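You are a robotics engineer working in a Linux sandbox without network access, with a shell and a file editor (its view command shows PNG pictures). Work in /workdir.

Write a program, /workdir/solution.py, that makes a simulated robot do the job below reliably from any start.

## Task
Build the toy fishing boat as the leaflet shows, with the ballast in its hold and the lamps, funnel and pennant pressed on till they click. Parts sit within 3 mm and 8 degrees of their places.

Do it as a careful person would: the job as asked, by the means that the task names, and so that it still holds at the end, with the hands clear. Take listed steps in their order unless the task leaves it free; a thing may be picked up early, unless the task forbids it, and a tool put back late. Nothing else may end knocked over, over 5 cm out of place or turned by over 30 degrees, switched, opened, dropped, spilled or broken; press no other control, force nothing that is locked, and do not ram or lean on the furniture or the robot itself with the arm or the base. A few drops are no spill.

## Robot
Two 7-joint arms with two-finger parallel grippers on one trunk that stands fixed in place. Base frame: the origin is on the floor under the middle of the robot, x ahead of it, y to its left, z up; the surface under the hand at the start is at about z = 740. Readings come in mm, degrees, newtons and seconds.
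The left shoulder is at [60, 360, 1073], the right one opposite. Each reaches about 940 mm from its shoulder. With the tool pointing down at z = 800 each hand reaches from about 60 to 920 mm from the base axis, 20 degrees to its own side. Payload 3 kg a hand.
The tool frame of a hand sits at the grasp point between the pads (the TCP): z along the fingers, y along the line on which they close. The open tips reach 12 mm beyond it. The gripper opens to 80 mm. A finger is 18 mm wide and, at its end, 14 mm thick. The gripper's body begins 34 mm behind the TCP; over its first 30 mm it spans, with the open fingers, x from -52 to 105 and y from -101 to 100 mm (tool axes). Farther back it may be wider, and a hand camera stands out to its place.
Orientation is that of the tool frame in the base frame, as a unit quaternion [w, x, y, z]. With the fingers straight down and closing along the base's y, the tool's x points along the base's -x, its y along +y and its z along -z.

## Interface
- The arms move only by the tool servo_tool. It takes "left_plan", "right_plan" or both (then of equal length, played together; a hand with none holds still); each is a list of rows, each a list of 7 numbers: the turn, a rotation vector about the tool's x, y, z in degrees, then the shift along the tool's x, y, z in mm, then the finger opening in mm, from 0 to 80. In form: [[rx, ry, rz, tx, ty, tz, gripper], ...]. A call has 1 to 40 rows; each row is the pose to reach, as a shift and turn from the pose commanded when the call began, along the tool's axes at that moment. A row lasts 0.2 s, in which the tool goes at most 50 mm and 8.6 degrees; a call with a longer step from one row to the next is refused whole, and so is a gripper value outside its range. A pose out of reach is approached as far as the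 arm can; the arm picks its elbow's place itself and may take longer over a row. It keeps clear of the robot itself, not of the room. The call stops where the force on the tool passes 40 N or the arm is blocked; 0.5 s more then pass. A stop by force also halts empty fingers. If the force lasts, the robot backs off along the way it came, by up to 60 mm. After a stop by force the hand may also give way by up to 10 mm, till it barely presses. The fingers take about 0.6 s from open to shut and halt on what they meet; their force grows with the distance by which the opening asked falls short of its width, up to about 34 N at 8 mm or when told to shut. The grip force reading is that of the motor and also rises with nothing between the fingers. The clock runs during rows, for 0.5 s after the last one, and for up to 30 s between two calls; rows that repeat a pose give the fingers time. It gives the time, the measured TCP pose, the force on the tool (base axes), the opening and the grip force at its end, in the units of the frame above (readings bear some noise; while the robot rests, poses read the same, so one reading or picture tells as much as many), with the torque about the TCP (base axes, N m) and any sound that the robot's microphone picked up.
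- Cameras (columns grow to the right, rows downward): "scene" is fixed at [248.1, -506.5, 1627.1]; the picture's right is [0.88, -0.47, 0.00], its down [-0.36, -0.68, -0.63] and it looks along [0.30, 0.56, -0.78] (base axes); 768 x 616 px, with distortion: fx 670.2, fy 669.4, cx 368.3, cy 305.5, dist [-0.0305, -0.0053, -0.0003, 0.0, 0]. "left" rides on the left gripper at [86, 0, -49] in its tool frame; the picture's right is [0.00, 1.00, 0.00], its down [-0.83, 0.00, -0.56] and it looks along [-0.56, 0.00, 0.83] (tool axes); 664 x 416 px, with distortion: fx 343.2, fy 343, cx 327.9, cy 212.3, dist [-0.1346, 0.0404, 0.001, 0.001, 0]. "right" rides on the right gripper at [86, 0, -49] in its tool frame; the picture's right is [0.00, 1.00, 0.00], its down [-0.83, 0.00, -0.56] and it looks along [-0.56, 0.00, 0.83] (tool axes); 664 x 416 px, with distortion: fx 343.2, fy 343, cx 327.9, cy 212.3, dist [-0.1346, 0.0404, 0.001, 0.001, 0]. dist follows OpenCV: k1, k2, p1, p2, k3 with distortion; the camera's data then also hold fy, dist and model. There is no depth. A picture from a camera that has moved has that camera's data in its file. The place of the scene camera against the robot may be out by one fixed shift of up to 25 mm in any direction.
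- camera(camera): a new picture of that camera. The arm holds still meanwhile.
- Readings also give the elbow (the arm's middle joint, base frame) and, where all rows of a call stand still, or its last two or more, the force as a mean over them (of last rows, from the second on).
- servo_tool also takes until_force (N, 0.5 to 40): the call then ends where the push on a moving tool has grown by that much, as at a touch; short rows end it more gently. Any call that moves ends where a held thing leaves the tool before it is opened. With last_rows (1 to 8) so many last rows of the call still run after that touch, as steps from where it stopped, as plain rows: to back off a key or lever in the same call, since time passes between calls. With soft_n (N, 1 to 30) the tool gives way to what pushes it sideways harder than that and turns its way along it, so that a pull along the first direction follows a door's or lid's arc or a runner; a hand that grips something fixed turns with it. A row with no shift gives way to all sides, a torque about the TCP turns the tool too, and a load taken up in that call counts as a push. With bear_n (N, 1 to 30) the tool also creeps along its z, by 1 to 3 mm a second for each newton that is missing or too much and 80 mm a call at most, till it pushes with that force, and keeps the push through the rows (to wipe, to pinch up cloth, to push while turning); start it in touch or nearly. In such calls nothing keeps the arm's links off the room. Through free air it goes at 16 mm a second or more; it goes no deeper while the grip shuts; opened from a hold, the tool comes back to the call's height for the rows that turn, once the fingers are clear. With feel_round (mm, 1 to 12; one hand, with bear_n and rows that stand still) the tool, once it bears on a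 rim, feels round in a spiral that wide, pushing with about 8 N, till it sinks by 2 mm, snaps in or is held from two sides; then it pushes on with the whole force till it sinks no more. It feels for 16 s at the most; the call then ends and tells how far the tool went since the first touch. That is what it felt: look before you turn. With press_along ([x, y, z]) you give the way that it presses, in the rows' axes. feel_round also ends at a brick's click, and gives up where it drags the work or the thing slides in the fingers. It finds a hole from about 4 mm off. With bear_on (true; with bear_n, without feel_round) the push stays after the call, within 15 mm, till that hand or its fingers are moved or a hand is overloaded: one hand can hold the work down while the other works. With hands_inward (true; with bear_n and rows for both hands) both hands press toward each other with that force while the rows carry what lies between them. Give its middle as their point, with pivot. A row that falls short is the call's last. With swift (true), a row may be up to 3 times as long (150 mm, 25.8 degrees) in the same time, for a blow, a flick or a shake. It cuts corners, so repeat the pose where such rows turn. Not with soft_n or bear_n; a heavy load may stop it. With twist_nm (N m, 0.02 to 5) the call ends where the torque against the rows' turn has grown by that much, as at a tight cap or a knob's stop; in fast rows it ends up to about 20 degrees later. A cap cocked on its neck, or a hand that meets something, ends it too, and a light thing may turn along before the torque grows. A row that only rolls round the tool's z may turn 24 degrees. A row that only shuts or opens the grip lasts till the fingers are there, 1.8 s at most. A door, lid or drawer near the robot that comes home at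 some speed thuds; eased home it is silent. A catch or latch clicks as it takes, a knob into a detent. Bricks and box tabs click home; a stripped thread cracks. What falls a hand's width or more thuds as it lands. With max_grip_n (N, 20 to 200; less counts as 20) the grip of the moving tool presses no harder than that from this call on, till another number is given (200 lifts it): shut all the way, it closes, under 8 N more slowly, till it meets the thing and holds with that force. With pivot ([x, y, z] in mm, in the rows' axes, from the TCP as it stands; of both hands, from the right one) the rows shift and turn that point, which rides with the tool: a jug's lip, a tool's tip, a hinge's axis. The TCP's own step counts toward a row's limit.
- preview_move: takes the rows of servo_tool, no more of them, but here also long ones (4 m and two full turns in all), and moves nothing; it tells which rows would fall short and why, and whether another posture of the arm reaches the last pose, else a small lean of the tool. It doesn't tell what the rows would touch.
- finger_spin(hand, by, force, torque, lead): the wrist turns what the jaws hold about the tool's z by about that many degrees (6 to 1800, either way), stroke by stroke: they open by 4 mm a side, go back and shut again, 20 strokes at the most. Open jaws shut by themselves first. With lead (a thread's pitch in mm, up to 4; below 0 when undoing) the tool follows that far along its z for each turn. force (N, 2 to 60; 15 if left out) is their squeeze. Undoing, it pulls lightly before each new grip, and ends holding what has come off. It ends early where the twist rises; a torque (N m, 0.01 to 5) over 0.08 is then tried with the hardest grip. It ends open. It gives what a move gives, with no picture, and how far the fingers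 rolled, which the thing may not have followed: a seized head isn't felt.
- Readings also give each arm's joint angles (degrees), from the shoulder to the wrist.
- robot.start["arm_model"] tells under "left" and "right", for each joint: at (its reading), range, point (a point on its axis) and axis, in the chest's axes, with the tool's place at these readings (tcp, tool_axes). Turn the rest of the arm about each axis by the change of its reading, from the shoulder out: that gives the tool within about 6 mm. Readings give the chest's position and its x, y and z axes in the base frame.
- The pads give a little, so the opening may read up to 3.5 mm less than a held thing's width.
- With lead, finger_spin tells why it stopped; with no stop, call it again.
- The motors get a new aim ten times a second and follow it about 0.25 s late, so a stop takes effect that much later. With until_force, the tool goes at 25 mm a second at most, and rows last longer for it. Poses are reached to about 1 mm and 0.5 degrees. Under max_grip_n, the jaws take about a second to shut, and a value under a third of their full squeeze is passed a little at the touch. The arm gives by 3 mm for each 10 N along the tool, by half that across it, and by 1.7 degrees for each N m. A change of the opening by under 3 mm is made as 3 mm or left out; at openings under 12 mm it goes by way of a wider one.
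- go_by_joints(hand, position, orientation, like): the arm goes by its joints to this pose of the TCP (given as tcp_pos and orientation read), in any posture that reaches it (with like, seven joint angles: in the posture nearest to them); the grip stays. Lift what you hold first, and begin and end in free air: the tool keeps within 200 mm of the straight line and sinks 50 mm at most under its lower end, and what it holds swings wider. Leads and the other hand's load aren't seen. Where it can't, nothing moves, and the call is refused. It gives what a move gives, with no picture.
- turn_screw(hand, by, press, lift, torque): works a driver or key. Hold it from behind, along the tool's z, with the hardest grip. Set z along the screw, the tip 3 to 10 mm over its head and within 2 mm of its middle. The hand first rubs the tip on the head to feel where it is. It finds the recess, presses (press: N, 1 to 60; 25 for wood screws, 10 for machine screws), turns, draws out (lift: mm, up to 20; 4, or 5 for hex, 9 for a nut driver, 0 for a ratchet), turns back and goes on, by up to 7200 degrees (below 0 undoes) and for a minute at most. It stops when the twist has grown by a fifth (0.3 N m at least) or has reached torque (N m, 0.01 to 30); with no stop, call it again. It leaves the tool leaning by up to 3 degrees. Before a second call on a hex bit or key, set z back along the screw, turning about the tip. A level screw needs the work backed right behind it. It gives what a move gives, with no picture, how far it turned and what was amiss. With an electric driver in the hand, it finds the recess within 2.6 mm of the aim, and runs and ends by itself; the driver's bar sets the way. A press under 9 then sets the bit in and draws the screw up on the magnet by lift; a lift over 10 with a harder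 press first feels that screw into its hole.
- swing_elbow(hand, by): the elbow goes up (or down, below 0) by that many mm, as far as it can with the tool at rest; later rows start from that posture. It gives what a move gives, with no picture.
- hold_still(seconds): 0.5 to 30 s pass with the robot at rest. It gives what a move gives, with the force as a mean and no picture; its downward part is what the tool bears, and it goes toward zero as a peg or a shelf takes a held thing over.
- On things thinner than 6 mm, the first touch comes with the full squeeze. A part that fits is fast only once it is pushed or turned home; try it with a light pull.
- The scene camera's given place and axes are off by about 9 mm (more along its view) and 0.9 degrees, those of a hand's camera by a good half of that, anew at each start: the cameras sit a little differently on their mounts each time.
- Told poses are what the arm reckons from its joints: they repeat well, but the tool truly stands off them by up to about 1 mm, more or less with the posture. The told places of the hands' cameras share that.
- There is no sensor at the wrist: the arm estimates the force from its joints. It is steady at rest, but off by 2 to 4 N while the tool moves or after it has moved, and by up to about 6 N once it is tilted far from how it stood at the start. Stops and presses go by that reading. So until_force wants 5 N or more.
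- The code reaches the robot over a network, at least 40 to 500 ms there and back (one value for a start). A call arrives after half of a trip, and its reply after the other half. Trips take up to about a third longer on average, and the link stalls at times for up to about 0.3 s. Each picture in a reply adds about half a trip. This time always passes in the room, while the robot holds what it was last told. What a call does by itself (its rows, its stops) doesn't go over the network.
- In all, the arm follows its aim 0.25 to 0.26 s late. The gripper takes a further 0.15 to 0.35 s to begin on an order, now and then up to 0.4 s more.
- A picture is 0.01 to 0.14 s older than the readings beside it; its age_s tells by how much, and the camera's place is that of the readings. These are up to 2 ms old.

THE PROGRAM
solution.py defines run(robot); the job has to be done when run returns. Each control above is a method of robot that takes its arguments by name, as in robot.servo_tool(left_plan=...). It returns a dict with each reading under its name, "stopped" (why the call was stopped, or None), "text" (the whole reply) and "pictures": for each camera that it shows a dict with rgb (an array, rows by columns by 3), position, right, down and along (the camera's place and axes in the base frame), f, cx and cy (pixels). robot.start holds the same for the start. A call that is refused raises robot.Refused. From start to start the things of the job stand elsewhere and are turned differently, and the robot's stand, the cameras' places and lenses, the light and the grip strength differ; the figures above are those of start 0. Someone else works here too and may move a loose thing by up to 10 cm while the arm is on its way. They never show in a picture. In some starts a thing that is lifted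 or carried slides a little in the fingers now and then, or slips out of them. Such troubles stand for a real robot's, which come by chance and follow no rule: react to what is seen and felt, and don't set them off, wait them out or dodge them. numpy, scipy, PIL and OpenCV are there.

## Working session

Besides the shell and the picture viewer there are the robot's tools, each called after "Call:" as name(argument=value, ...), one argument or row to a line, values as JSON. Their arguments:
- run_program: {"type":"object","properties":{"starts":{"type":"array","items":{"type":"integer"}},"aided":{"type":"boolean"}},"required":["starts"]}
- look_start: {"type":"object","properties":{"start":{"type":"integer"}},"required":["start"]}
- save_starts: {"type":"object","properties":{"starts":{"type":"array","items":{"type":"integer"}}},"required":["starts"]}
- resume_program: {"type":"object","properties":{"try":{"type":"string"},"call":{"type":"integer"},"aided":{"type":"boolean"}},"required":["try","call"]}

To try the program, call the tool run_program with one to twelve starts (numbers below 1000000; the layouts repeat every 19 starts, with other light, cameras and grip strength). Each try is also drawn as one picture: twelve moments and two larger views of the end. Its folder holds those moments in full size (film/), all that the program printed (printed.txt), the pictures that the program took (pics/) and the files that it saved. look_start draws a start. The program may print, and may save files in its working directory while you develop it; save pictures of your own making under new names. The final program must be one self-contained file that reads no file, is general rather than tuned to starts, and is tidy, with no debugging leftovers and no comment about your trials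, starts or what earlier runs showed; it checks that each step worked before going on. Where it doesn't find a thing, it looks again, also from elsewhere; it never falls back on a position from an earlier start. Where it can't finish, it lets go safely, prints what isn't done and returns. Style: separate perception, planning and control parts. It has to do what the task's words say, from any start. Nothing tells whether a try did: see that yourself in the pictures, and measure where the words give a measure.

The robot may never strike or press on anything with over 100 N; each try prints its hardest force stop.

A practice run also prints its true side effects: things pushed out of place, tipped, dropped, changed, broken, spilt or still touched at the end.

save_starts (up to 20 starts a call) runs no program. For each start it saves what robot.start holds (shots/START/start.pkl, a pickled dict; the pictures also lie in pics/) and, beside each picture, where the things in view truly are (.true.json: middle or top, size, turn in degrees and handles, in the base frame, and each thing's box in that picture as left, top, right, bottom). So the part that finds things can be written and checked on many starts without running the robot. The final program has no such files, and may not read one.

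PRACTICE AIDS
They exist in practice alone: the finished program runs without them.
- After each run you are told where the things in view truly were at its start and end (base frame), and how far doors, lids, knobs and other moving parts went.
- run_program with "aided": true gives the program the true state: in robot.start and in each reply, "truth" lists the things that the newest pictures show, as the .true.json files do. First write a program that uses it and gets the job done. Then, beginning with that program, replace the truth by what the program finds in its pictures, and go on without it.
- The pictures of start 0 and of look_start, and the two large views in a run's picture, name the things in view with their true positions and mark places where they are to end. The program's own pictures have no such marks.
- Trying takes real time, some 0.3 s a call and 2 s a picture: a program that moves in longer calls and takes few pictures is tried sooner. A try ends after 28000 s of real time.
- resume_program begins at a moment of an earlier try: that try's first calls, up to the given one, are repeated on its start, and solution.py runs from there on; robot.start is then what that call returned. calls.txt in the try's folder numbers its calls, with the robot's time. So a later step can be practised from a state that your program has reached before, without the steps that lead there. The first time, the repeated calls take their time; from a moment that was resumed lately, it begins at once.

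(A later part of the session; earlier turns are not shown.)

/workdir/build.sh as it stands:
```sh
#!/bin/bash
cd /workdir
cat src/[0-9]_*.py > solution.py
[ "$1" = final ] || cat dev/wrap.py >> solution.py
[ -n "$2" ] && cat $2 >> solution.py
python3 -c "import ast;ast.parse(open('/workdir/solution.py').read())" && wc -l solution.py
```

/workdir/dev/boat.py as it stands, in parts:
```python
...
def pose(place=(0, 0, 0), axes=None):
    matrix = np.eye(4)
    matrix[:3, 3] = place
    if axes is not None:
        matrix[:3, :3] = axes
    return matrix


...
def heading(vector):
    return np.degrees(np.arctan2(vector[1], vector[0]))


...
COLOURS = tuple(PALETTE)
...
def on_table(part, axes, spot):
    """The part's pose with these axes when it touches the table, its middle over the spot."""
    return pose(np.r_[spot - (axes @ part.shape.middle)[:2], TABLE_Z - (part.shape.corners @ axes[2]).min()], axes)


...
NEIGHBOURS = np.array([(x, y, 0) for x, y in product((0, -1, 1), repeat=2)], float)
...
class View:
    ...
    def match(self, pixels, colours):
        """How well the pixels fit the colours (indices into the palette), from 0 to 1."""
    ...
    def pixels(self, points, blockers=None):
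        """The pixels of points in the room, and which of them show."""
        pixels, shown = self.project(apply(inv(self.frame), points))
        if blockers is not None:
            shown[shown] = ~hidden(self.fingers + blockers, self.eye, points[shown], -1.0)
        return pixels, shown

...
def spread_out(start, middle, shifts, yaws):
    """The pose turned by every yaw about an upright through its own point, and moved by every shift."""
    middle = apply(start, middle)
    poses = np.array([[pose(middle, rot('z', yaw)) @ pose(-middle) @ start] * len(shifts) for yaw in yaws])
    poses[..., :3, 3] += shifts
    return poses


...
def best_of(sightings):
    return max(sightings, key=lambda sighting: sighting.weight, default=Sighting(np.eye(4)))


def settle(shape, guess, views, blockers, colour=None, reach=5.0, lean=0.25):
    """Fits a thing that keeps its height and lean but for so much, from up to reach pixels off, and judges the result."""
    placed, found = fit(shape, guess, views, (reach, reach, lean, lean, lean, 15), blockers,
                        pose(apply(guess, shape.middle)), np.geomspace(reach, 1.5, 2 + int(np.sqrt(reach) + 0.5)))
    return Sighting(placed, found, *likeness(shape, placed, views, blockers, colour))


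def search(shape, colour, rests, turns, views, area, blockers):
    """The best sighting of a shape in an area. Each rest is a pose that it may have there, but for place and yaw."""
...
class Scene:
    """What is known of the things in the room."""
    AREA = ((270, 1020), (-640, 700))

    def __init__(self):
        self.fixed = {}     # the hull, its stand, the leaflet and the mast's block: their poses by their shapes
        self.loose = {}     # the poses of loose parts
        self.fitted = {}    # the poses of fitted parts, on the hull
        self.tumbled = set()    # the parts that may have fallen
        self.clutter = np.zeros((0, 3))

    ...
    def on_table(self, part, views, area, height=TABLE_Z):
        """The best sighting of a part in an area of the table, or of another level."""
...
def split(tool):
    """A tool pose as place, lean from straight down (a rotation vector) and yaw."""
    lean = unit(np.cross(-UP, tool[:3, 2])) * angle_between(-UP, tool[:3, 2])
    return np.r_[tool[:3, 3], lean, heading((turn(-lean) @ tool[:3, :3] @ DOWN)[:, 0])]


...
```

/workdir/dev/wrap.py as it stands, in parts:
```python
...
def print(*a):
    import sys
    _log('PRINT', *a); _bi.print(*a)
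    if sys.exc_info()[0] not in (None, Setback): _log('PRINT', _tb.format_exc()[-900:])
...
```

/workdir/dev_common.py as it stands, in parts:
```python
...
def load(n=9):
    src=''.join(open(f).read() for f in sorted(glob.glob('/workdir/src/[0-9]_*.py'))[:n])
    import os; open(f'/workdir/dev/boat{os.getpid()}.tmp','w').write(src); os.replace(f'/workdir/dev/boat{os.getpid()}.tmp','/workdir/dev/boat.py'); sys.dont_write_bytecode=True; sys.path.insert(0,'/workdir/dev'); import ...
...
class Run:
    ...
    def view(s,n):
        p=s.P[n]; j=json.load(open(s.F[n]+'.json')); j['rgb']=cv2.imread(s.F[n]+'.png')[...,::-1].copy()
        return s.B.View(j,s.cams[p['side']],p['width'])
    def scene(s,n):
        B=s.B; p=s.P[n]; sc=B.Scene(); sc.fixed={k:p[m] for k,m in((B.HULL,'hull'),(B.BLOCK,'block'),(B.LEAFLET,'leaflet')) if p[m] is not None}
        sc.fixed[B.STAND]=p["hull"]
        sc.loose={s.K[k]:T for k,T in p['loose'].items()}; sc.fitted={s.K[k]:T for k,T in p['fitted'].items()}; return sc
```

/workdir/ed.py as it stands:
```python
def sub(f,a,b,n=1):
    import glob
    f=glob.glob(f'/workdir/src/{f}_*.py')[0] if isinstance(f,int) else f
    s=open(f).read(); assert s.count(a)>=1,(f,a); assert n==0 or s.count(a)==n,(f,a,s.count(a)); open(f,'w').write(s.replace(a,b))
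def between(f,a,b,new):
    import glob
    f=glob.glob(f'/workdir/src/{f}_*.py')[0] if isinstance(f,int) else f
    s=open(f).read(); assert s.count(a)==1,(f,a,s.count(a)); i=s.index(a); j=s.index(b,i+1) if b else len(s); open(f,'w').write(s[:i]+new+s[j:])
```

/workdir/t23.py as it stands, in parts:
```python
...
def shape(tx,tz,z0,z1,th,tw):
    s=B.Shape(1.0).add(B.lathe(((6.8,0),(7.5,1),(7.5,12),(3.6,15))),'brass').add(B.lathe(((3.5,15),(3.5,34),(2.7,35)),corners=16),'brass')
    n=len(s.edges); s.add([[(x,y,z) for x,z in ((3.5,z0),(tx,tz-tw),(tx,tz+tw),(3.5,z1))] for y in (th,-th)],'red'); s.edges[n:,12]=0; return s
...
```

```bash
cd /workdir; sed -n 255,407p src/3_perception.py; cat t32.py; cat dev_common.py; sed -n 50,70p runs/036_start33/log.txt | cut -c1-160
```

```text
def colour_map(colour, views, area, floor, height, cell, blockers):
    """A level grid of points over the area, and how well each has the colour where no known thing is seen."""
    x, y = np.meshgrid(np.arange(*area[0], cell), np.arange(*area[1], cell), indexing='ij')
    points = np.stack([x, y, np.full(x.shape, height)], -1)
    looked = [view.pixels(points) for view in views]
    matches = np.array([view.match(pixels, COLOURS.index(colour)) * shown for view, (pixels, shown) in zip(views, looked)])
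    likely, result = matches.max(0) > 0.3, np.zeros(x.shape, np.float32)
    rays = [(points[likely] - view.eye) * (view.eye[2] - floor - 2) / (view.eye[2] - height) for view in views]
    shown = np.array([view.pixels(view.eye + ray, blockers)[1] for view, ray in zip(views, rays)])
    result[likely] = (matches[:, likely] * shown).sum(0) / (shown.sum(0) + 0.3)
    return points, result


def likely_spots(points, patch, size, most=6):
    """The places where a colour map has a patch of this size, each with how much it stands out."""
    cells = size / norm(points[1, 0] - points[0, 0])
    inner, outer = (cv2.GaussianBlur(patch, (0, 0), k * cells, borderType=cv2.BORDER_REPLICATE) for k in (0.3, 0.9))
    merit, spots = inner - outer, []
    while len(spots) < most and merit.max() > 0.03:
        spots.append((points.reshape(-1, 3)[merit.argmax()], merit.max()))
        merit[norm(points - spots[-1][0], axis=2) < size] = 0
    return spots


@dataclass
class Sighting:
    pose: np.ndarray
    edges: float = 0.0      # the share of its edges that were found
    colours: float = 0.0    # how well its colours fit
    area: float = 0.0       # how much of the pictures it accounts for

    @property
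    def merit(self):
        return np.sqrt(self.edges * self.colours)

    @property
    def weight(self):
        """What sightings are ranked by. In doubt, a thing is taken to be the right way up."""
        return self.merit * self.area ** 0.4 * (0.96 if self.pose[2, 2] < -0.9 else 1)


def best_of(sightings):
    return max(sightings, key=lambda sighting: sighting.weight, default=Sighting(np.eye(4)))


def settle(shape, guess, views, blockers, colour=None, reach=5.0, lean=0.25):
    """Fits a thing that keeps its height and lean but for so much, from up to reach pixels off, and judges the result."""
    placed, found = fit(shape, guess, views, (reach, reach, lean, lean, lean, 15), blockers,
                        pose(apply(guess, shape.middle)), np.geomspace(reach, 1.5, 2 + int(np.sqrt(reach) + 0.5)))
    return Sighting(placed, found, *likeness(shape, placed, views, blockers, colour))


def search(shape, colour, rests, turns, views, area, blockers):
    """The best sighting of a shape in an area. Each rest is a pose that it may have there, but for place and yaw."""
    patch, guesses, found = shape.skin[shape.skin[:, 6] == COLOURS.index(colour)], [], []
    for rest in rests:
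        middle = np.average(patch[:, :3], 0, np.maximum(patch[:, 3:6] @ rest[2, :3], 0.05))
        size = np.sqrt(np.prod(np.ptp(apply(rest, patch[:, :3]), axis=0)[:2]))
        alike = turns if abs(rest[2, 2]) > 0.99 else 1
        yaws = np.arange(0, 360 / alike, 15) if alike else np.zeros(1)
        floor, height = apply(rest, shape.corners)[:, 2].min(), apply(rest, middle)[2]
        for spot, merit in likely_spots(*colour_map(colour, views, area, floor, height, max(3, size / 12), blockers), size):
            near = views_of(spot, views, blockers)
            if near:
                poses = spread_out(pose(spot - apply(rest, middle)) @ rest, middle, NEIGHBOURS * 0.2 * size, yaws)
                gains = colour_gain(shape, poses, near) / (len(near) + 0.5)
                guesses.append((merit * gains.max(), poses.reshape(-1, 4, 4)[gains.argmax()], spot, middle, size, alike, near))
    for rank, (_, start, spot, middle, size, alike, near) in enumerate(sorted(guesses, key=lambda guess: -guess[0])):
        best = best_of(found)
        if (best.merit > 0.76 or rank >= 3 + len(rests)) and norm(apply(best.pose, middle) - spot) > size:
            continue
        climbed = climb(shape, start, middle, near, 0.12 * size, 8 * bool(alike))
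        here = [settle(shape, climbed, near, blockers, colour, 4 + size / 10)]
        if 0.15 < here[0].merit < 0.65:
            here.append(settle(shape, pose(spot - apply(climbed, middle)) @ climbed, near, blockers, colour, 8 + size / 5))
        if alike in (1, 2):
            other_way = spread_out(best_of(here).pose, shape.middle, NEIGHBOURS[:1], [180 / alike])[0, 0]
            here.append(settle(shape, other_way, near, blockers, colour, 4 + size / 10))
        found += here
    return best_of(found)


def unlevel(part, level, views, blockers):
    """The best sighting of a part that leans on something, from a level guess at its pose."""
    shape, chance, found = part.shape, np.random.default_rng(0), []
    near = views_of(apply(level, shape.middle), views, blockers, 4)

    def fittest(poses, most):
        return poses[np.argsort(-colour_gain(shape, poses, near))[:most]]

    def scattered(placed, number, shifts, lean, yaw):
        middle = apply(placed, shape.middle)
        yaws, leans = chance.uniform(-yaw, yaw, number), chance.normal(0, (lean, lean, 0), (number, 3))
        places = middle + chance.normal(0, shifts, (number, 3))
        return np.array([placed] + [pose(place, axes @ rot('z', angle)) @ pose(-middle) @ placed
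                                    for place, axes, angle in zip(places, turn(leans), yaws)])

    starts = [raised(level, 4), *fittest(scattered(raised(level, 8), 1200, (4, 4, 7), 22, 180), 8)] if near else ()
    for placed in starts:
        for scale in (1, 1, 0.6, 0.6, 0.3):
            placed = fittest(scattered(placed, 50, 2 * scale, 8 * scale, 12 * scale), 1)[0]
        for _ in range(2):
            placed, edges = fit(shape, placed, near, (6, 6, 6, 15, 15, 15), blockers,
                                pose(apply(placed, shape.middle)), (10, 6, 4, 2.5, 1.5))
        placed, sunk = part.righted(placed), TABLE_Z - apply(placed, shape.corners)[:, 2].min()
        if sunk < 6:
            found.append(Sighting(raised(placed, max(sunk, 0)), 0.8 * edges,
                                  *likeness(shape, placed, near, blockers, part.colours[0])))
    return best_of(found)


def find_leaflet(views):
    shifts = [(x, y, 0) for x, y in product(range(660, 1040, 20), range(-400, 450, 40))]
    poses = spread_out(pose(TABLE_Z * UP), np.zeros(3), shifts, range(-20, 21, 5))
    gains = colour_gain(PAGE, poses, views)
    starts = [climb(PAGE, poses[i, gains[i].argmax()], np.zeros(3), views, 12, 2) for i in np.argsort(-gains.max(1))[:3]]
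    return settle(PAGE, best_of(settle(PAGE, start, views, [], reach=16) for start in starts).pose, views, [], reach=12)


def find_clutter(views, blockers):
    """Points that fill the space over whatever is neither table nor a known thing."""
    x, y = np.meshgrid(np.arange(480, 1200, 8.0), np.arange(-900, 900, 8.0), indexing='ij')
    ground = np.stack([x, y, np.full(x.shape, TABLE_Z)], -1)
    seen, bare = np.zeros(x.shape), np.zeros(x.shape)
    for view in views:
        pixels, shown = view.pixels(ground, blockers)
        seen, bare = seen + shown, np.maximum(bare, shown * view.match(pixels, COLOURS.index('table')))
    taken = cv2.morphologyEx(np.uint8((seen > 0) & (bare < 0.3)), cv2.MORPH_OPEN, np.ones((6, 6)))
    rim = ground[(taken > cv2.erode(taken, np.ones((3, 3))))]
    return (rim[:, None] + np.arange(0, 260, 16)[:, None] * UP).reshape(-1, 3)


def find_in_hand(part, grip, hold, view):
    """An upright part's pose in the tool's frame, sought from where it was gripped and from where it may have slid."""
    gripped = view.tool @ hold
    ahead = unit(np.cross(view.tool[:3, 1], gripped[:3, 2]))
    pivot = pose(apply(gripped, grip.point), np.array([ahead, np.cross(gripped[:3, 2], ahead), gripped[:3, 2]]).T)
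    spins = (0, -3, 3, -7, 7) if part.turns and not grip.across and grip.around[2] else (0,)
    lean = 1.5 if part.name == 'mast' else 0.1

    def attempt(shift, spin, slide=0, swing=None):
        start = pivot @ pose((shift, 0, -slide), rot('y', swing or 0) @ rot('z', spin)) @ inv(pivot) @ gripped
        spread = (0.7, 0.3, 1 if slide else 0.12, lean, lean if swing is None else 2, 0.6 * len(spins))
        placed, found = fit(part.shape, start, [view], spread, [], pivot, (6, 4, 2.5, 1.5))
        off = twist_of(inv(pivot) @ placed @ inv(gripped) @ pivot)
        oddness = 0.02 * off[0] ** 2 + 0.1 * bool(slide) + 0.06 * (swing is not None) + abs(off[4:]) @ (0.012, 0.008)
        return found - oddness, off[5], Sighting(inv(view.tool) @ placed, found)

    merit, spin, best = max((attempt(*how) for how in product((0, -1, 1, -2, 2), spins)), key=itemgetter(0))
    others = product((0,), (spin,), (0, 2, 4, 6, 9), (None, -8, -3, 3, 8)) if merit < 0.85 else ()
    return max([(merit, spin, best)] + [attempt(*how) for how in others], key=itemgetter(0))[2]


# survey regression
from dev_common import *
B=load()
for name in sys.argv[1:]:
    R=Run(B,name); calls=list(R.P)[:14]
    if len(R.P)<15: continue
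    V=[R.view(c) for c in calls]; last=R.scene(list(R.P)[14]); sc=B.Scene(); sc.fixed={k:v for k,v in last.fixed.items() if k is not B.BLOCK}
    truth={}
    for c in calls: truth.update(R.P[c]['truth'])
    t=time.time(); K=list(R.K.values()); sc.take_stock(K,V); out=[]
    for p in K:
        tt=truth.get(NAMES.get(p.name,p.name))
        if p not in sc.loose: out.append(p.name+' MISSED')
        elif tt:
            e=np.linalg.norm(B.apply(sc.loose[p],p.shape.middle)-tt['centre']); a=B.angle_between(sc.loose[p][:3,2],B.UP)-tt['tilt']
            if e>4 or abs(a)>8: out.append(f'{p.name} off {e:.0f} {a:.0f}')
    print(name,len(truth),out,f'{time.time()-t:.0f}s',flush=True)
import os
os.environ['OMP_NUM_THREADS']=os.environ['OPENBLAS_NUM_THREADS']='1'
import sys,pickle,time,json
import numpy as np, cv2
np.set_printoptions(suppress=True,linewidth=220,precision=2)
import glob
def load(n=9):
    src=''.join(open(f).read() for f in sorted(glob.glob('/workdir/src/[0-9]_*.py'))[:n])
    import os; open(f'/workdir/dev/boat{os.getpid()}.tmp','w').write(src); os.replace(f'/workdir/dev/boat{os.getpid()}.tmp','/workdir/dev/boat.py'); sys.dont_write_bytecode=True; sys.path.insert(0,'/workdir/dev'); import boat; return boat
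NAMES={'ballast':'ballast weight','lifebuoy':'toy lifebuoy','funnel':'ship funnel','roof':'wheelhouse roof'}
def true_pose(B,part,t):
    c=np.array(t['centre']); 
    if t['tilt']<45: T=B.pose(c,B.rot('z',t['yaw']))
    elif part.name=='pennant':
        R=part.rests[1][:3,:3]; R=B.rot('z',t['yaw']-B.heading(R[:,0]))@R; T=B.pose(c,R)
    else:
        R=part.rests[1][:3,:3]; R=B.rot('z',t['yaw']-B.heading(R[:,2]))@R; T=B.pose(c,R)
    return T@B.pose(-part.shape.middle)

def views_of(B,S,start,cams=None):
    if cams is None:
        cal=pickle.load(open('/workdir/dev/cal.pkl','rb'))[start]
        cams={'left':B.Camera(cal[1]),'right':B.Camera(cal[2])}
    return [B.View(s['pic'],cams[s['side']],s['o'][s['side']+'_width']) for s in S],cams
def overlay(B,v,items,scale=2,crop=None,pad=15,gam=1.0):
    U=[]
    for shape,T in items:
        e,_=shape.visible_edges(B.apply(np.linalg.inv(T),v.eye)); uv,ok=v.pixels(B.apply(T,e[:,:3]),[]); U.append(uv[ok])
    uv=np.concatenate(U)
    if crop is None and len(uv): crop=(int(max(0,uv[:,0].min()-pad)),int(max(0,uv[:,1].min()-pad)),int(min(664,uv[:,0].max()+pad)),int(min(416,uv[:,1].max()+pad)))
    if crop is None or crop=='all': crop=(0,0,664,416)
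    im=(255*(v.rgb[crop[1]:crop[3],crop[0]:crop[2],::-1]/255)**gam).astype(np.uint8)
    im=cv2.resize(im,None,fx=scale,fy=scale,interpolation=cv2.INTER_CUBIC if scale>1 else cv2.INTER_AREA)
    for p in (uv-crop[:2]+.5)*scale-.5: cv2.circle(im,(int(p[0]*16),int(p[1]*16)),12,(255,0,255),-1,cv2.LINE_AA,4)
    return im

class Run:
    def __init__(s,B,name):
        s.B=B; s.dir=sorted(glob.glob(f'/workdir/runs/{name}*'))[0]; s.P={p['call']:p for p in pickle.load(open(s.dir+'/pics.pkl','rb'))}; s.K={p.name:p for p in B.kit()}
        s.cams={}; F=[f[:-4] for f in sorted(glob.glob(s.dir+'/pics/*.png'),key=lambda f:int(f.split('/')[-1].split('_')[0])) if '/000_' not in f]; s.F=dict(zip(s.P,F[-len(s.P):]))
        for p in s.P.values(): s.cams[p['side']]=B.Camera(p['error'],p['cast'])
    def view(s,n):
        p=s.P[n]; j=json.load(open(s.F[n]+'.json')); j['rgb']=cv2.imread(s.F[n]+'.png')[...,::-1].copy()
        return s.B.View(j,s.cams[p['side']],p['width'])
    def scene(s,n):
        B=s.B; p=s.P[n]; sc=B.Scene(); sc.fixed={k:p[m] for k,m in((B.HULL,'hull'),(B.BLOCK,'block'),(B.LEAFLET,'leaflet')) if p[m] is not None}
        sc.fixed[B.STAND]=p["hull"]
        sc.loose={s.K[k]:T for k,T in p['loose'].items()}; sc.fitted={s.K[k]:T for k,T in p['fitted'].items()}; return sc
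  33   72.0 look l (0.6s)
  33   72.0 calibrate 0.7616406701328712 [610.3   49.45 797.57] -90.01 [array([-0.24,  2.71,  3.23, -0.16, -0.04,  0.91]), array([ 3.87, -4.93,  0.37, -0.1 ,  0
  33   72.0 note_loose deck house True e0.82 c0.92 [533.24 423.36 739.96] up 1.0 (0.0s)
  33   72.0 note_loose hatch cover True e0.66 c0.94 [ 691.55 -301.96  739.92] up 1.0 (0.0s)
  33   72.0 note_loose net drum True e0.75 c0.83 [561.81 341.22 739.9 ] up 1.0 (0.0s)
  33   72.0 note_loose wheelhouse True e0.86 c0.99 [426.14 220.33 740.05] up 1.0 (0.0s)
  33   72.0 note_loose roof True e0.87 c1.00 [443.1  119.19 740.02] up 1.0 (0.0s)
  33   72.0 note_loose ballast True e0.75 c0.73 [478.22 -50.07 740.07] up 1.0 (0.0s)
  33   72.0 note_loose mast True e0.64 c0.83 [ 647.05 -188.48  748.02] up 1.0 (0.0s)
  33   72.0 note_loose funnel False e0.23 c0.72 [1029.43  614.35  740.  ] up 1.0 (0.0s)
  33   72.0 note_loose lifebuoy True e0.59 c0.72 [721.46  81.5  740.03] up 1.0 (0.0s)
  33   72.0 note_loose lookout tub True e0.65 c0.84 [ 403.34 -183.62  740.09] up 1.0 (0.0s)
  33   72.0 note_loose pennant True e0.49 c0.85 [749.16 -75.7  749.31] up -0.2 (0.0s)
  33   72.0 note_loose starboard lamp True e0.53 c0.89 [491.68 238.6  746.99] up 0.0 (0.0s)
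  33   72.0 note_loose port lamp True e0.54 c0.83 [775.47 195.53 747.01] up -0.0 (0.0s)
  33   72.0 note_loose roof lamp True e0.70 c0.59 [ 986.65 -571.45  747.  ] up -0.0 (0.0s)
  33   72.0 route left to [463.  -90.  863.6] y-111 t24 rows 31 top 1180 room 18   (0.1s)
  33   72.0 route left to [610.4 -17.5 847.3] y-90 t24 rows 14 top 872 room 11   (0.3s)
  33   72.0 next_move == ballast left cost 6.3 w5.8 [478.2 -50.1 767.7] y-111 t24 > [610.3 -17.6 797.3] y-90 t24 final True (1.0s)
  33   72.0 opening ballast gap 14.0 [12.5 16.8 25.  25. ] [12.5 16.8 25.  25. ] [12.5 16.8 25.  25. ] (0.0s)
  33   72.0 route left to [463.  -90.  863.6] y-111 t24 rows 17 top 961 room 18   (0.0s)
```

```bash
cd /workdir; cat > t50.py <<'E'
from dev_common import *
B=load(); R=Run(B,sys.argv[1]); calls=list(R.P)[:14]; pt=np.array(eval(sys.argv[2]),float); ims=[]
for c in calls:
    v=R.view(c); uv,ok=v.pixels(pt[None],[])
    if ok[0]:
        x,y=uv[0].astype(int); im=cv2.copyMakeBorder(v.rgb.astype(np.uint8)[...,::-1],60,60,60,60,0)[y:y+120,x:x+120]
        m=v.match(np.stack(np.meshgrid(np.clip(np.arange(x-60,x+60),0,663),np.clip(np.arange(y-60,y+60),0,415)),-1).astype(float),B.COLOURS.index(sys.argv[3]))
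        ims.append(cv2.resize(np.vstack([im,np.uint8(255*np.dstack([m]*3))]),None,fx=1.7,fy=1.7))
cv2.imwrite('v/a.png',np.hstack(ims[:8]))
E
python3 t50.py 036_start33 "(780,35,750)" white; python3 - <<'E'
import glob,re
for f in sorted(glob.glob('/workdir/runs/03[0-6]*/log.txt')):
    out=[]
    for l in open(f):
        if 'next_move' in l: break
        m=re.search(r'note_loose (.*) (True|False) e(\S+) c(\S+) \[(.*?)\]',l)
        if m:
            p=[float(x) for x in m[5].split()]
            if m[2]=='False' or p[0]>900 or abs(p[1])>480: out.append((m[1],m[2],round(p[0]),round(p[1])))
    if out: print(f[14:25],out)
E
```

```text
030_start10 [('lifebuoy', 'False', 787, 17)]
030_start9/ [('wheelhouse', 'True', 916, 219)]
031_start17 [('lookout tub', 'True', 910, -131)]
033_start24 [('net drum', 'True', 643, 494)]
033_start27 [('net drum', 'False', 649, 212)]
033_start28 [('wheelhouse', 'True', 917, 219)]
033_start37 [('hatch cover', 'False', 473, 52), ('mast', 'False', 849, -209), ('funnel', 'False', 748, -124), ('starboard lamp', 'False', 477, -36)]
035_start24 [('net drum', 'True', 643, 494)]
035_start37 [('funnel', 'False', 746, -122)]
036_start33 [('funnel', 'False', 1029, 614), ('roof lamp', 'True', 987, -571)]
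```

View /workdir/v/a.png

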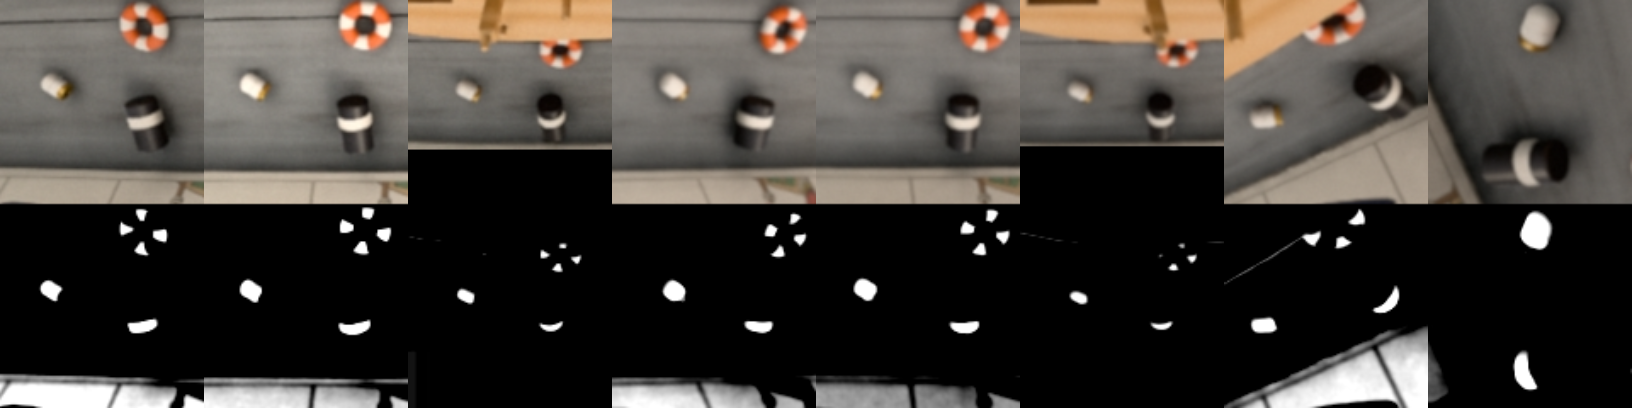

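```bash
cd /workdir; cat > t51.py <<'E'
from dev_common import *
B=load(); R=Run(B,sys.argv[1]); calls=list(R.P)[:14]
V=[R.view(c) for c in calls]; last=R.scene(list(R.P)[14]); p=R.K[sys.argv[2]]; last.loose.pop(p,None)
print('leaflet',last.fixed[B.LEAFLET][:3,3],B.heading(last.fixed[B.LEAFLET][:3,0]))
ls=B.likely_spots; ims=[]
def g(points,patch,size,most=6):
    r=ls(points,patch,size,most); print(size,[(s[:2].round().tolist(),round(float(m),2)) for s,m in r]); ims.append(cv2.resize(np.uint8(255*np.clip(patch,0,1)),(670,375))); return r
B.likely_spots=g
st=B.settle
def h(*a,**k):
    r=st(*a,**k); print('  ',r.pose[:3,3],round(r.edges,2),round(r.colours,2),round(r.area)); return r
B.settle=h
s=last.on_table(p,V,last.AREA); print(s)
cv2.imwrite('v/a.png',np.hstack(ims[:2]))
E
python3 t51.py 036_start33 funnel; python3 t51.py 036_start33 "roof lamp"
```

```text
leaflet [847.23  36.18 740.07] -0.4089698243938699
23.9643549682085 [([942.0, -508.0], 0.3), ([789.0, 68.0], 0.28), ([756.0, -4.0], 0.24), ([966.0, -442.0], 0.22), ([1017.0, 629.0], 0.2), ([996.0, -454.0], 0.18)]
13.853113933389489 [([792.0, 68.0], 0.47), ([759.0, -4.0], 0.43), ([948.0, -511.0], 0.33), ([948.0, -532.0], 0.31), ([1017.0, 629.0], 0.24), ([1008.0, -562.0], 0.23)]
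   [764.25  67.34 751.96] 0.3 0.57 190
   [765.3   69.07 751.95] 0.31 0.57 188
   [803.96  71.14 751.92] 0.36 0.34 189
   [1030.34  599.2   752.  ] 0.15 0.56 210
   [1016.48  602.06  752.  ] 0.17 0.44 192
   [1023.37  637.23  752.  ] 0.15 0.4 215
   [799.5   66.78 740.01] 0.22 0.41 150
   [790.32  68.57 740.  ] 0.17 0.3 161
   [1029.43  614.35  740.  ] 0.23 0.72 214
   [1012.24  630.94  740.  ] 0.42 0.08 203
   [ 930.42 -553.97  752.  ] 0.3 0.1 146
   [ 928.22 -551.19  752.01] 0.34 0.11 154
   [ 963.49 -531.44  752.01] 0.22 0.0 166
23.99246261764901 [([897.0, 569.0], 0.34), ([909.0, 590.0], 0.33), ([963.0, 269.0], 0.3), ([981.0, -199.0], 0.29), ([930.0, 608.0], 0.26), ([489.0, 425.0], 0.24)]
30.192231396055718 [([924.0, 623.0], 0.35), ([495.0, 401.0], 0.33), ([903.0, 581.0], 0.32), ([978.0, 266.0], 0.3), ([999.0, -199.0], 0.3), ([771.0, 65.0], 0.3)]
   [919.38 605.22 752.01] 0.19 0.29 178
   [908.7 602.9 752. ] 0.12 0.31 163
   [915.19 571.16 752.02] 0.26 0.25 181
   [928.53 623.55 752.  ] 0.38 0.44 136
   [939.21 637.42 752.  ] 0.29 0.38 136
   [909.91 590.67 752.  ] 0.31 0.4 127
   [907.21 589.33 740.  ] 0.15 0.38 209
   [901.81 584.49 740.  ] 0.2 0.36 208
   [1029.05 -189.74  752.  ] 0.02 0.14 209
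   [1001.12 -216.72  752.  ] 0.04 0.16 203
   [981.55 253.71 752.  ] 0.03 0.07 199
   [1015.28  271.22  752.  ] 0.01 0.06 209
Sighting(pose=array([[   1.  ,    0.  ,   -0.  , 1029.43],
       [  -0.  ,    1.  ,    0.  ,  614.35],
       [   0.  ,   -0.  ,    1.  ,  740.  ],
       [   0.  ,    0.  ,    0.  ,    1.  ]]), edges=np.float64(0.2323943661971831), colours=np.float64(0.7230139326760012), area=np.float64(214.34367741912308))
leaflet [847.23  36.18 740.07] -0.4089698243938699
13.989843957589313 [([762.0, -4.0], 0.54), ([795.0, 71.0], 0.43), ([975.0, -550.0], 0.31), ([951.0, -538.0], 0.27), ([1017.0, 629.0], 0.23), ([1014.0, -565.0], 0.22)]
14.988760572983592 [([765.0, -4.0], 0.58), ([798.0, 71.0], 0.33), ([981.0, -556.0], 0.32), ([1017.0, -574.0], 0.21), ([954.0, -526.0], 0.18), ([984.0, -541.0], 0.18)]
   [768.96   3.24 747.  ] 0.51 0.73 258
   [769.96   4.37 747.  ] 0.38 0.76 258
   [757.98 -13.56 746.98] 0.41 0.62 247
   [765.1   -5.4  739.99] 0.39 0.63 217
   [765.13  -5.3  739.99] 0.37 0.63 217
   [797.16  71.93 740.  ] 0.24 0.47 212
   [791.88  72.79 740.  ] 0.3 0.44 231
   [ 986.65 -571.45  747.  ] 0.7 0.59 223
   [ 976.84 -567.69  747.  ] 0.46 0.17 221
   [ 988.06 -553.74  747.  ] 0.52 0.36 207
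   [804.41  62.4  747.  ] 0.23 0.5 223
   [800.68  63.96 747.01] 0.35 0.39 243
   [787.17  78.44 747.  ] 0.32 0.42 238
Sighting(pose=array([[   0.  ,    0.99,    0.1 ,  986.65],
       [   0.  ,   -0.1 ,    0.99, -571.45],
       [   1.  ,   -0.  ,   -0.  ,  747.  ],
       [   0.  ,    0.  ,    0.  ,    1.  ]]), edges=np.float64(0.703125), colours=np.float64(0.5906081436688404), area=np.float64(222.69952973815498))
```

View /workdir/v/a.png

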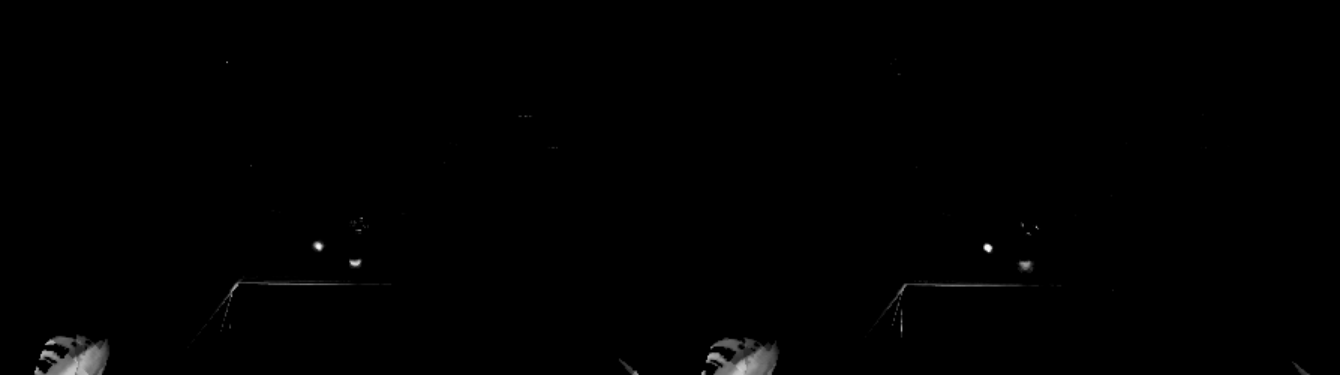

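```bash
cd /workdir; python3 - <<'E'
from ed import *
sub(3,"""        if alike in (1, 2):
            other_way = spread_out(best_of(here).pose, shape.middle, NEIGHBOURS[:1], [180 / alike])[0, 0]
            here.append(settle(shape, other_way, near, blockers, colour, 4 + size / 10))
""","""        this_way = best_of(here).pose
        for centre in (shape.middle, middle)[:1 + (best_of(here).merit < 0.65)] if alike in (1, 2) else ():
            other_way = spread_out(this_way, centre, NEIGHBOURS[:1], [180 / alike])[0, 0]
            here.append(settle(shape, other_way, near, blockers, colour, 4 + size / 10))
""")
sub(3,"AREA = ((270, 1020), (-640, 700))","AREA = ((270, 950), (-640, 700))     # as much of the table as the hands can reach")
E
./build.sh; (python3 t32.py 036_start29 036_start30 036_start31 036_start32 036_start33 036_start34 035_start37 035_start3/ 030_start9 030_start10 > /tmp/a.txt 2>&1 &  python3 t32.py 033_start22 033_start23 033_start24 033_start25 033_start26 033_start27 033_start28 031_start17 > /tmp/b.txt 2>&1; wait); cat /tmp/a.txt /tmp/b.txt
```

```text
2128 solution.py
036_start29 18 [] 29s
036_start30 17 [] 24s
036_start31 17 [] 19s
036_start32 17 [] 21s
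036_start33 18 [] 34s
036_start34 18 [] 29s
035_start37 17 ['funnel MISSED'] 34s
Traceback (most recent call last):
  File "/workdir/t32.py", line 5, in <module>
    R=Run(B,name); calls=list(R.P)[:14]
  File "/workdir/dev_common.py", line 39, in __init__
    s.B=B; s.dir=sorted(glob.glob(f'/workdir/runs/{name}*'))[0]; s.P={p['call']:p for p in pickle.load(open(s.dir+'/pics.pkl','rb'))}; s.K={p.name:p for p in B.kit()}
                                                                                                       ~~~~^^^^^^^^^^^^^^^^^^^^^^^^
NotADirectoryError: [Errno 20] Not a directory: '/workdir/runs/035_start3/calls.txt/pics.pkl'
033_start22 18 [] 27s
033_start23 18 [] 26s
033_start24 18 [] 26s
033_start25 17 [] 26s
033_start26 18 [] 31s
033_start27 18 ['net drum MISSED'] 22s
033_start28 17 [] 24s
031_start17 17 [] 28s
```

```bash
cd /workdir; python3 t51.py 035_start37 funnel | head -30; python3 t51.py 033_start27 "net drum" | head -20; grep -h "truly" runs/035_start37/*.txt | head -1 | cut -c1-100;  python3 t50.py 035_start37 "(746,-122,750)" black; cp v/a.png v/b.png; python3 t50.py 033_start27 "(649,212,750)" teal; python3 -c "
import cv2,numpy as np
a=cv2.imread('/workdir/v/a.png');b=cv2.imread('/workdir/v/b.png');w=max(a.shape[1],b.shape[1])
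cv2.imwrite('/workdir/v/a.png',np.vstack([cv2.copyMakeBorder(x,0,0,0,w-x.shape[1],0) for x in (b,a)]))"
```

```text
leaflet [863.35  47.26 740.01] 6.173375284353735
23.9643549682085 [([750.0, -100.0], 0.25), ([939.0, -166.0], 0.2), ([903.0, -163.0], 0.1), ([693.0, 314.0], 0.04), ([432.0, -424.0], 0.04), ([597.0, -268.0], 0.04)]
13.853113933389489 [([753.0, -100.0], 0.44), ([933.0, -166.0], 0.29), ([948.0, -166.0], 0.21), ([900.0, -163.0], 0.16), ([918.0, -166.0], 0.13), ([597.0, -274.0], 0.09)]
   [ 747.46 -121.91  751.94] 0.53 0.43 173
   [ 746.22 -121.82  751.93] 0.58 0.43 171
   [755.43 -84.79 751.87] 0.49 0.22 174
   [757.86 -74.57 751.88] 0.43 0.35 181
   [ 597.42 -267.35  739.99] 0.23 0.08 145
   [ 609.08 -289.77  752.  ] 0.26 0.18 189
   [ 611.09 -292.64  752.  ] 0.16 0.15 171
   [ 590.09 -254.54  752.02] 0.26 0.09 186
   [ 587.1  -246.89  752.01] 0.19 0.17 193
   [ 427.8  -433.49  740.  ] 0.25 0.02 142
   [699.09 299.91 740.  ] 0.03 0.01 159
   [755.2 -92.4 740. ] 0.24 0.13 152
   [ 745.06 -103.27  739.99] 0.18 0.18 133
23.99246261764901 [([849.0, -196.0], 0.26), ([585.0, 53.0], 0.25), ([945.0, 551.0], 0.24), ([813.0, -223.0], 0.24), ([942.0, 521.0], 0.24), ([585.0, 29.0], 0.23)]
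30.192231396055718 [([849.0, -193.0], 0.28), ([948.0, 530.0], 0.27), ([579.0, 53.0], 0.27), ([579.0, -4.0], 0.25), ([819.0, -232.0], 0.25), ([579.0, 86.0], 0.24)]
   [970.6  568.43 752.01] 0.24 0.27 152
   [941.95 563.19 752.  ] 0.22 0.24 165
   [964.95 533.56 752.02] 0.22 0.26 147
   [965.85 538.84 752.03] 0.21 0.23 137
   [952.92 542.97 739.99] 0.09 0.28 212
   [947.49 536.09 739.99] 0.2 0.32 212
   [947.81 535.08 740.  ] 0.18 0.31 188
   [948.19 527.03 740.  ] 0.18 0.36 199
   [ 812.61 -230.98  752.  ] 0.28 0.34 184
   [ 804.5  -225.03  752.  ] 0.22 0.25 193
   [ 842.38 -255.7   752.  ] 0.28 0.27 183
   [ 838.48 -253.43  752.  ] 0.26 0.28 193
leaflet [830.25 -10.62 739.94] 0.6368477514180798
29.998598496575067 [([648.0, 212.0], 0.57)]
   [650.58 214.69 740.02] 0.25 0.66 156
   [649.44 211.88 739.96] 0.33 0.68 149
   [648.51 210.58 739.96] 0.19 0.53 133
   [648.6  210.32 739.95] 0.18 0.53 133
Sighting(pose=array([[  0.74,  -0.67,  -0.  , 649.44],
       [  0.67,   0.74,   0.  , 211.88],
       [ -0.  ,  -0.  ,   1.  , 739.96],
       [  0.  ,   0.  ,   0.  ,   1.  ]]), edges=np.float64(0.3269230769230769), colours=np.float64(0.6758584988811794), area=np.float64(148.67110907531216))
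```

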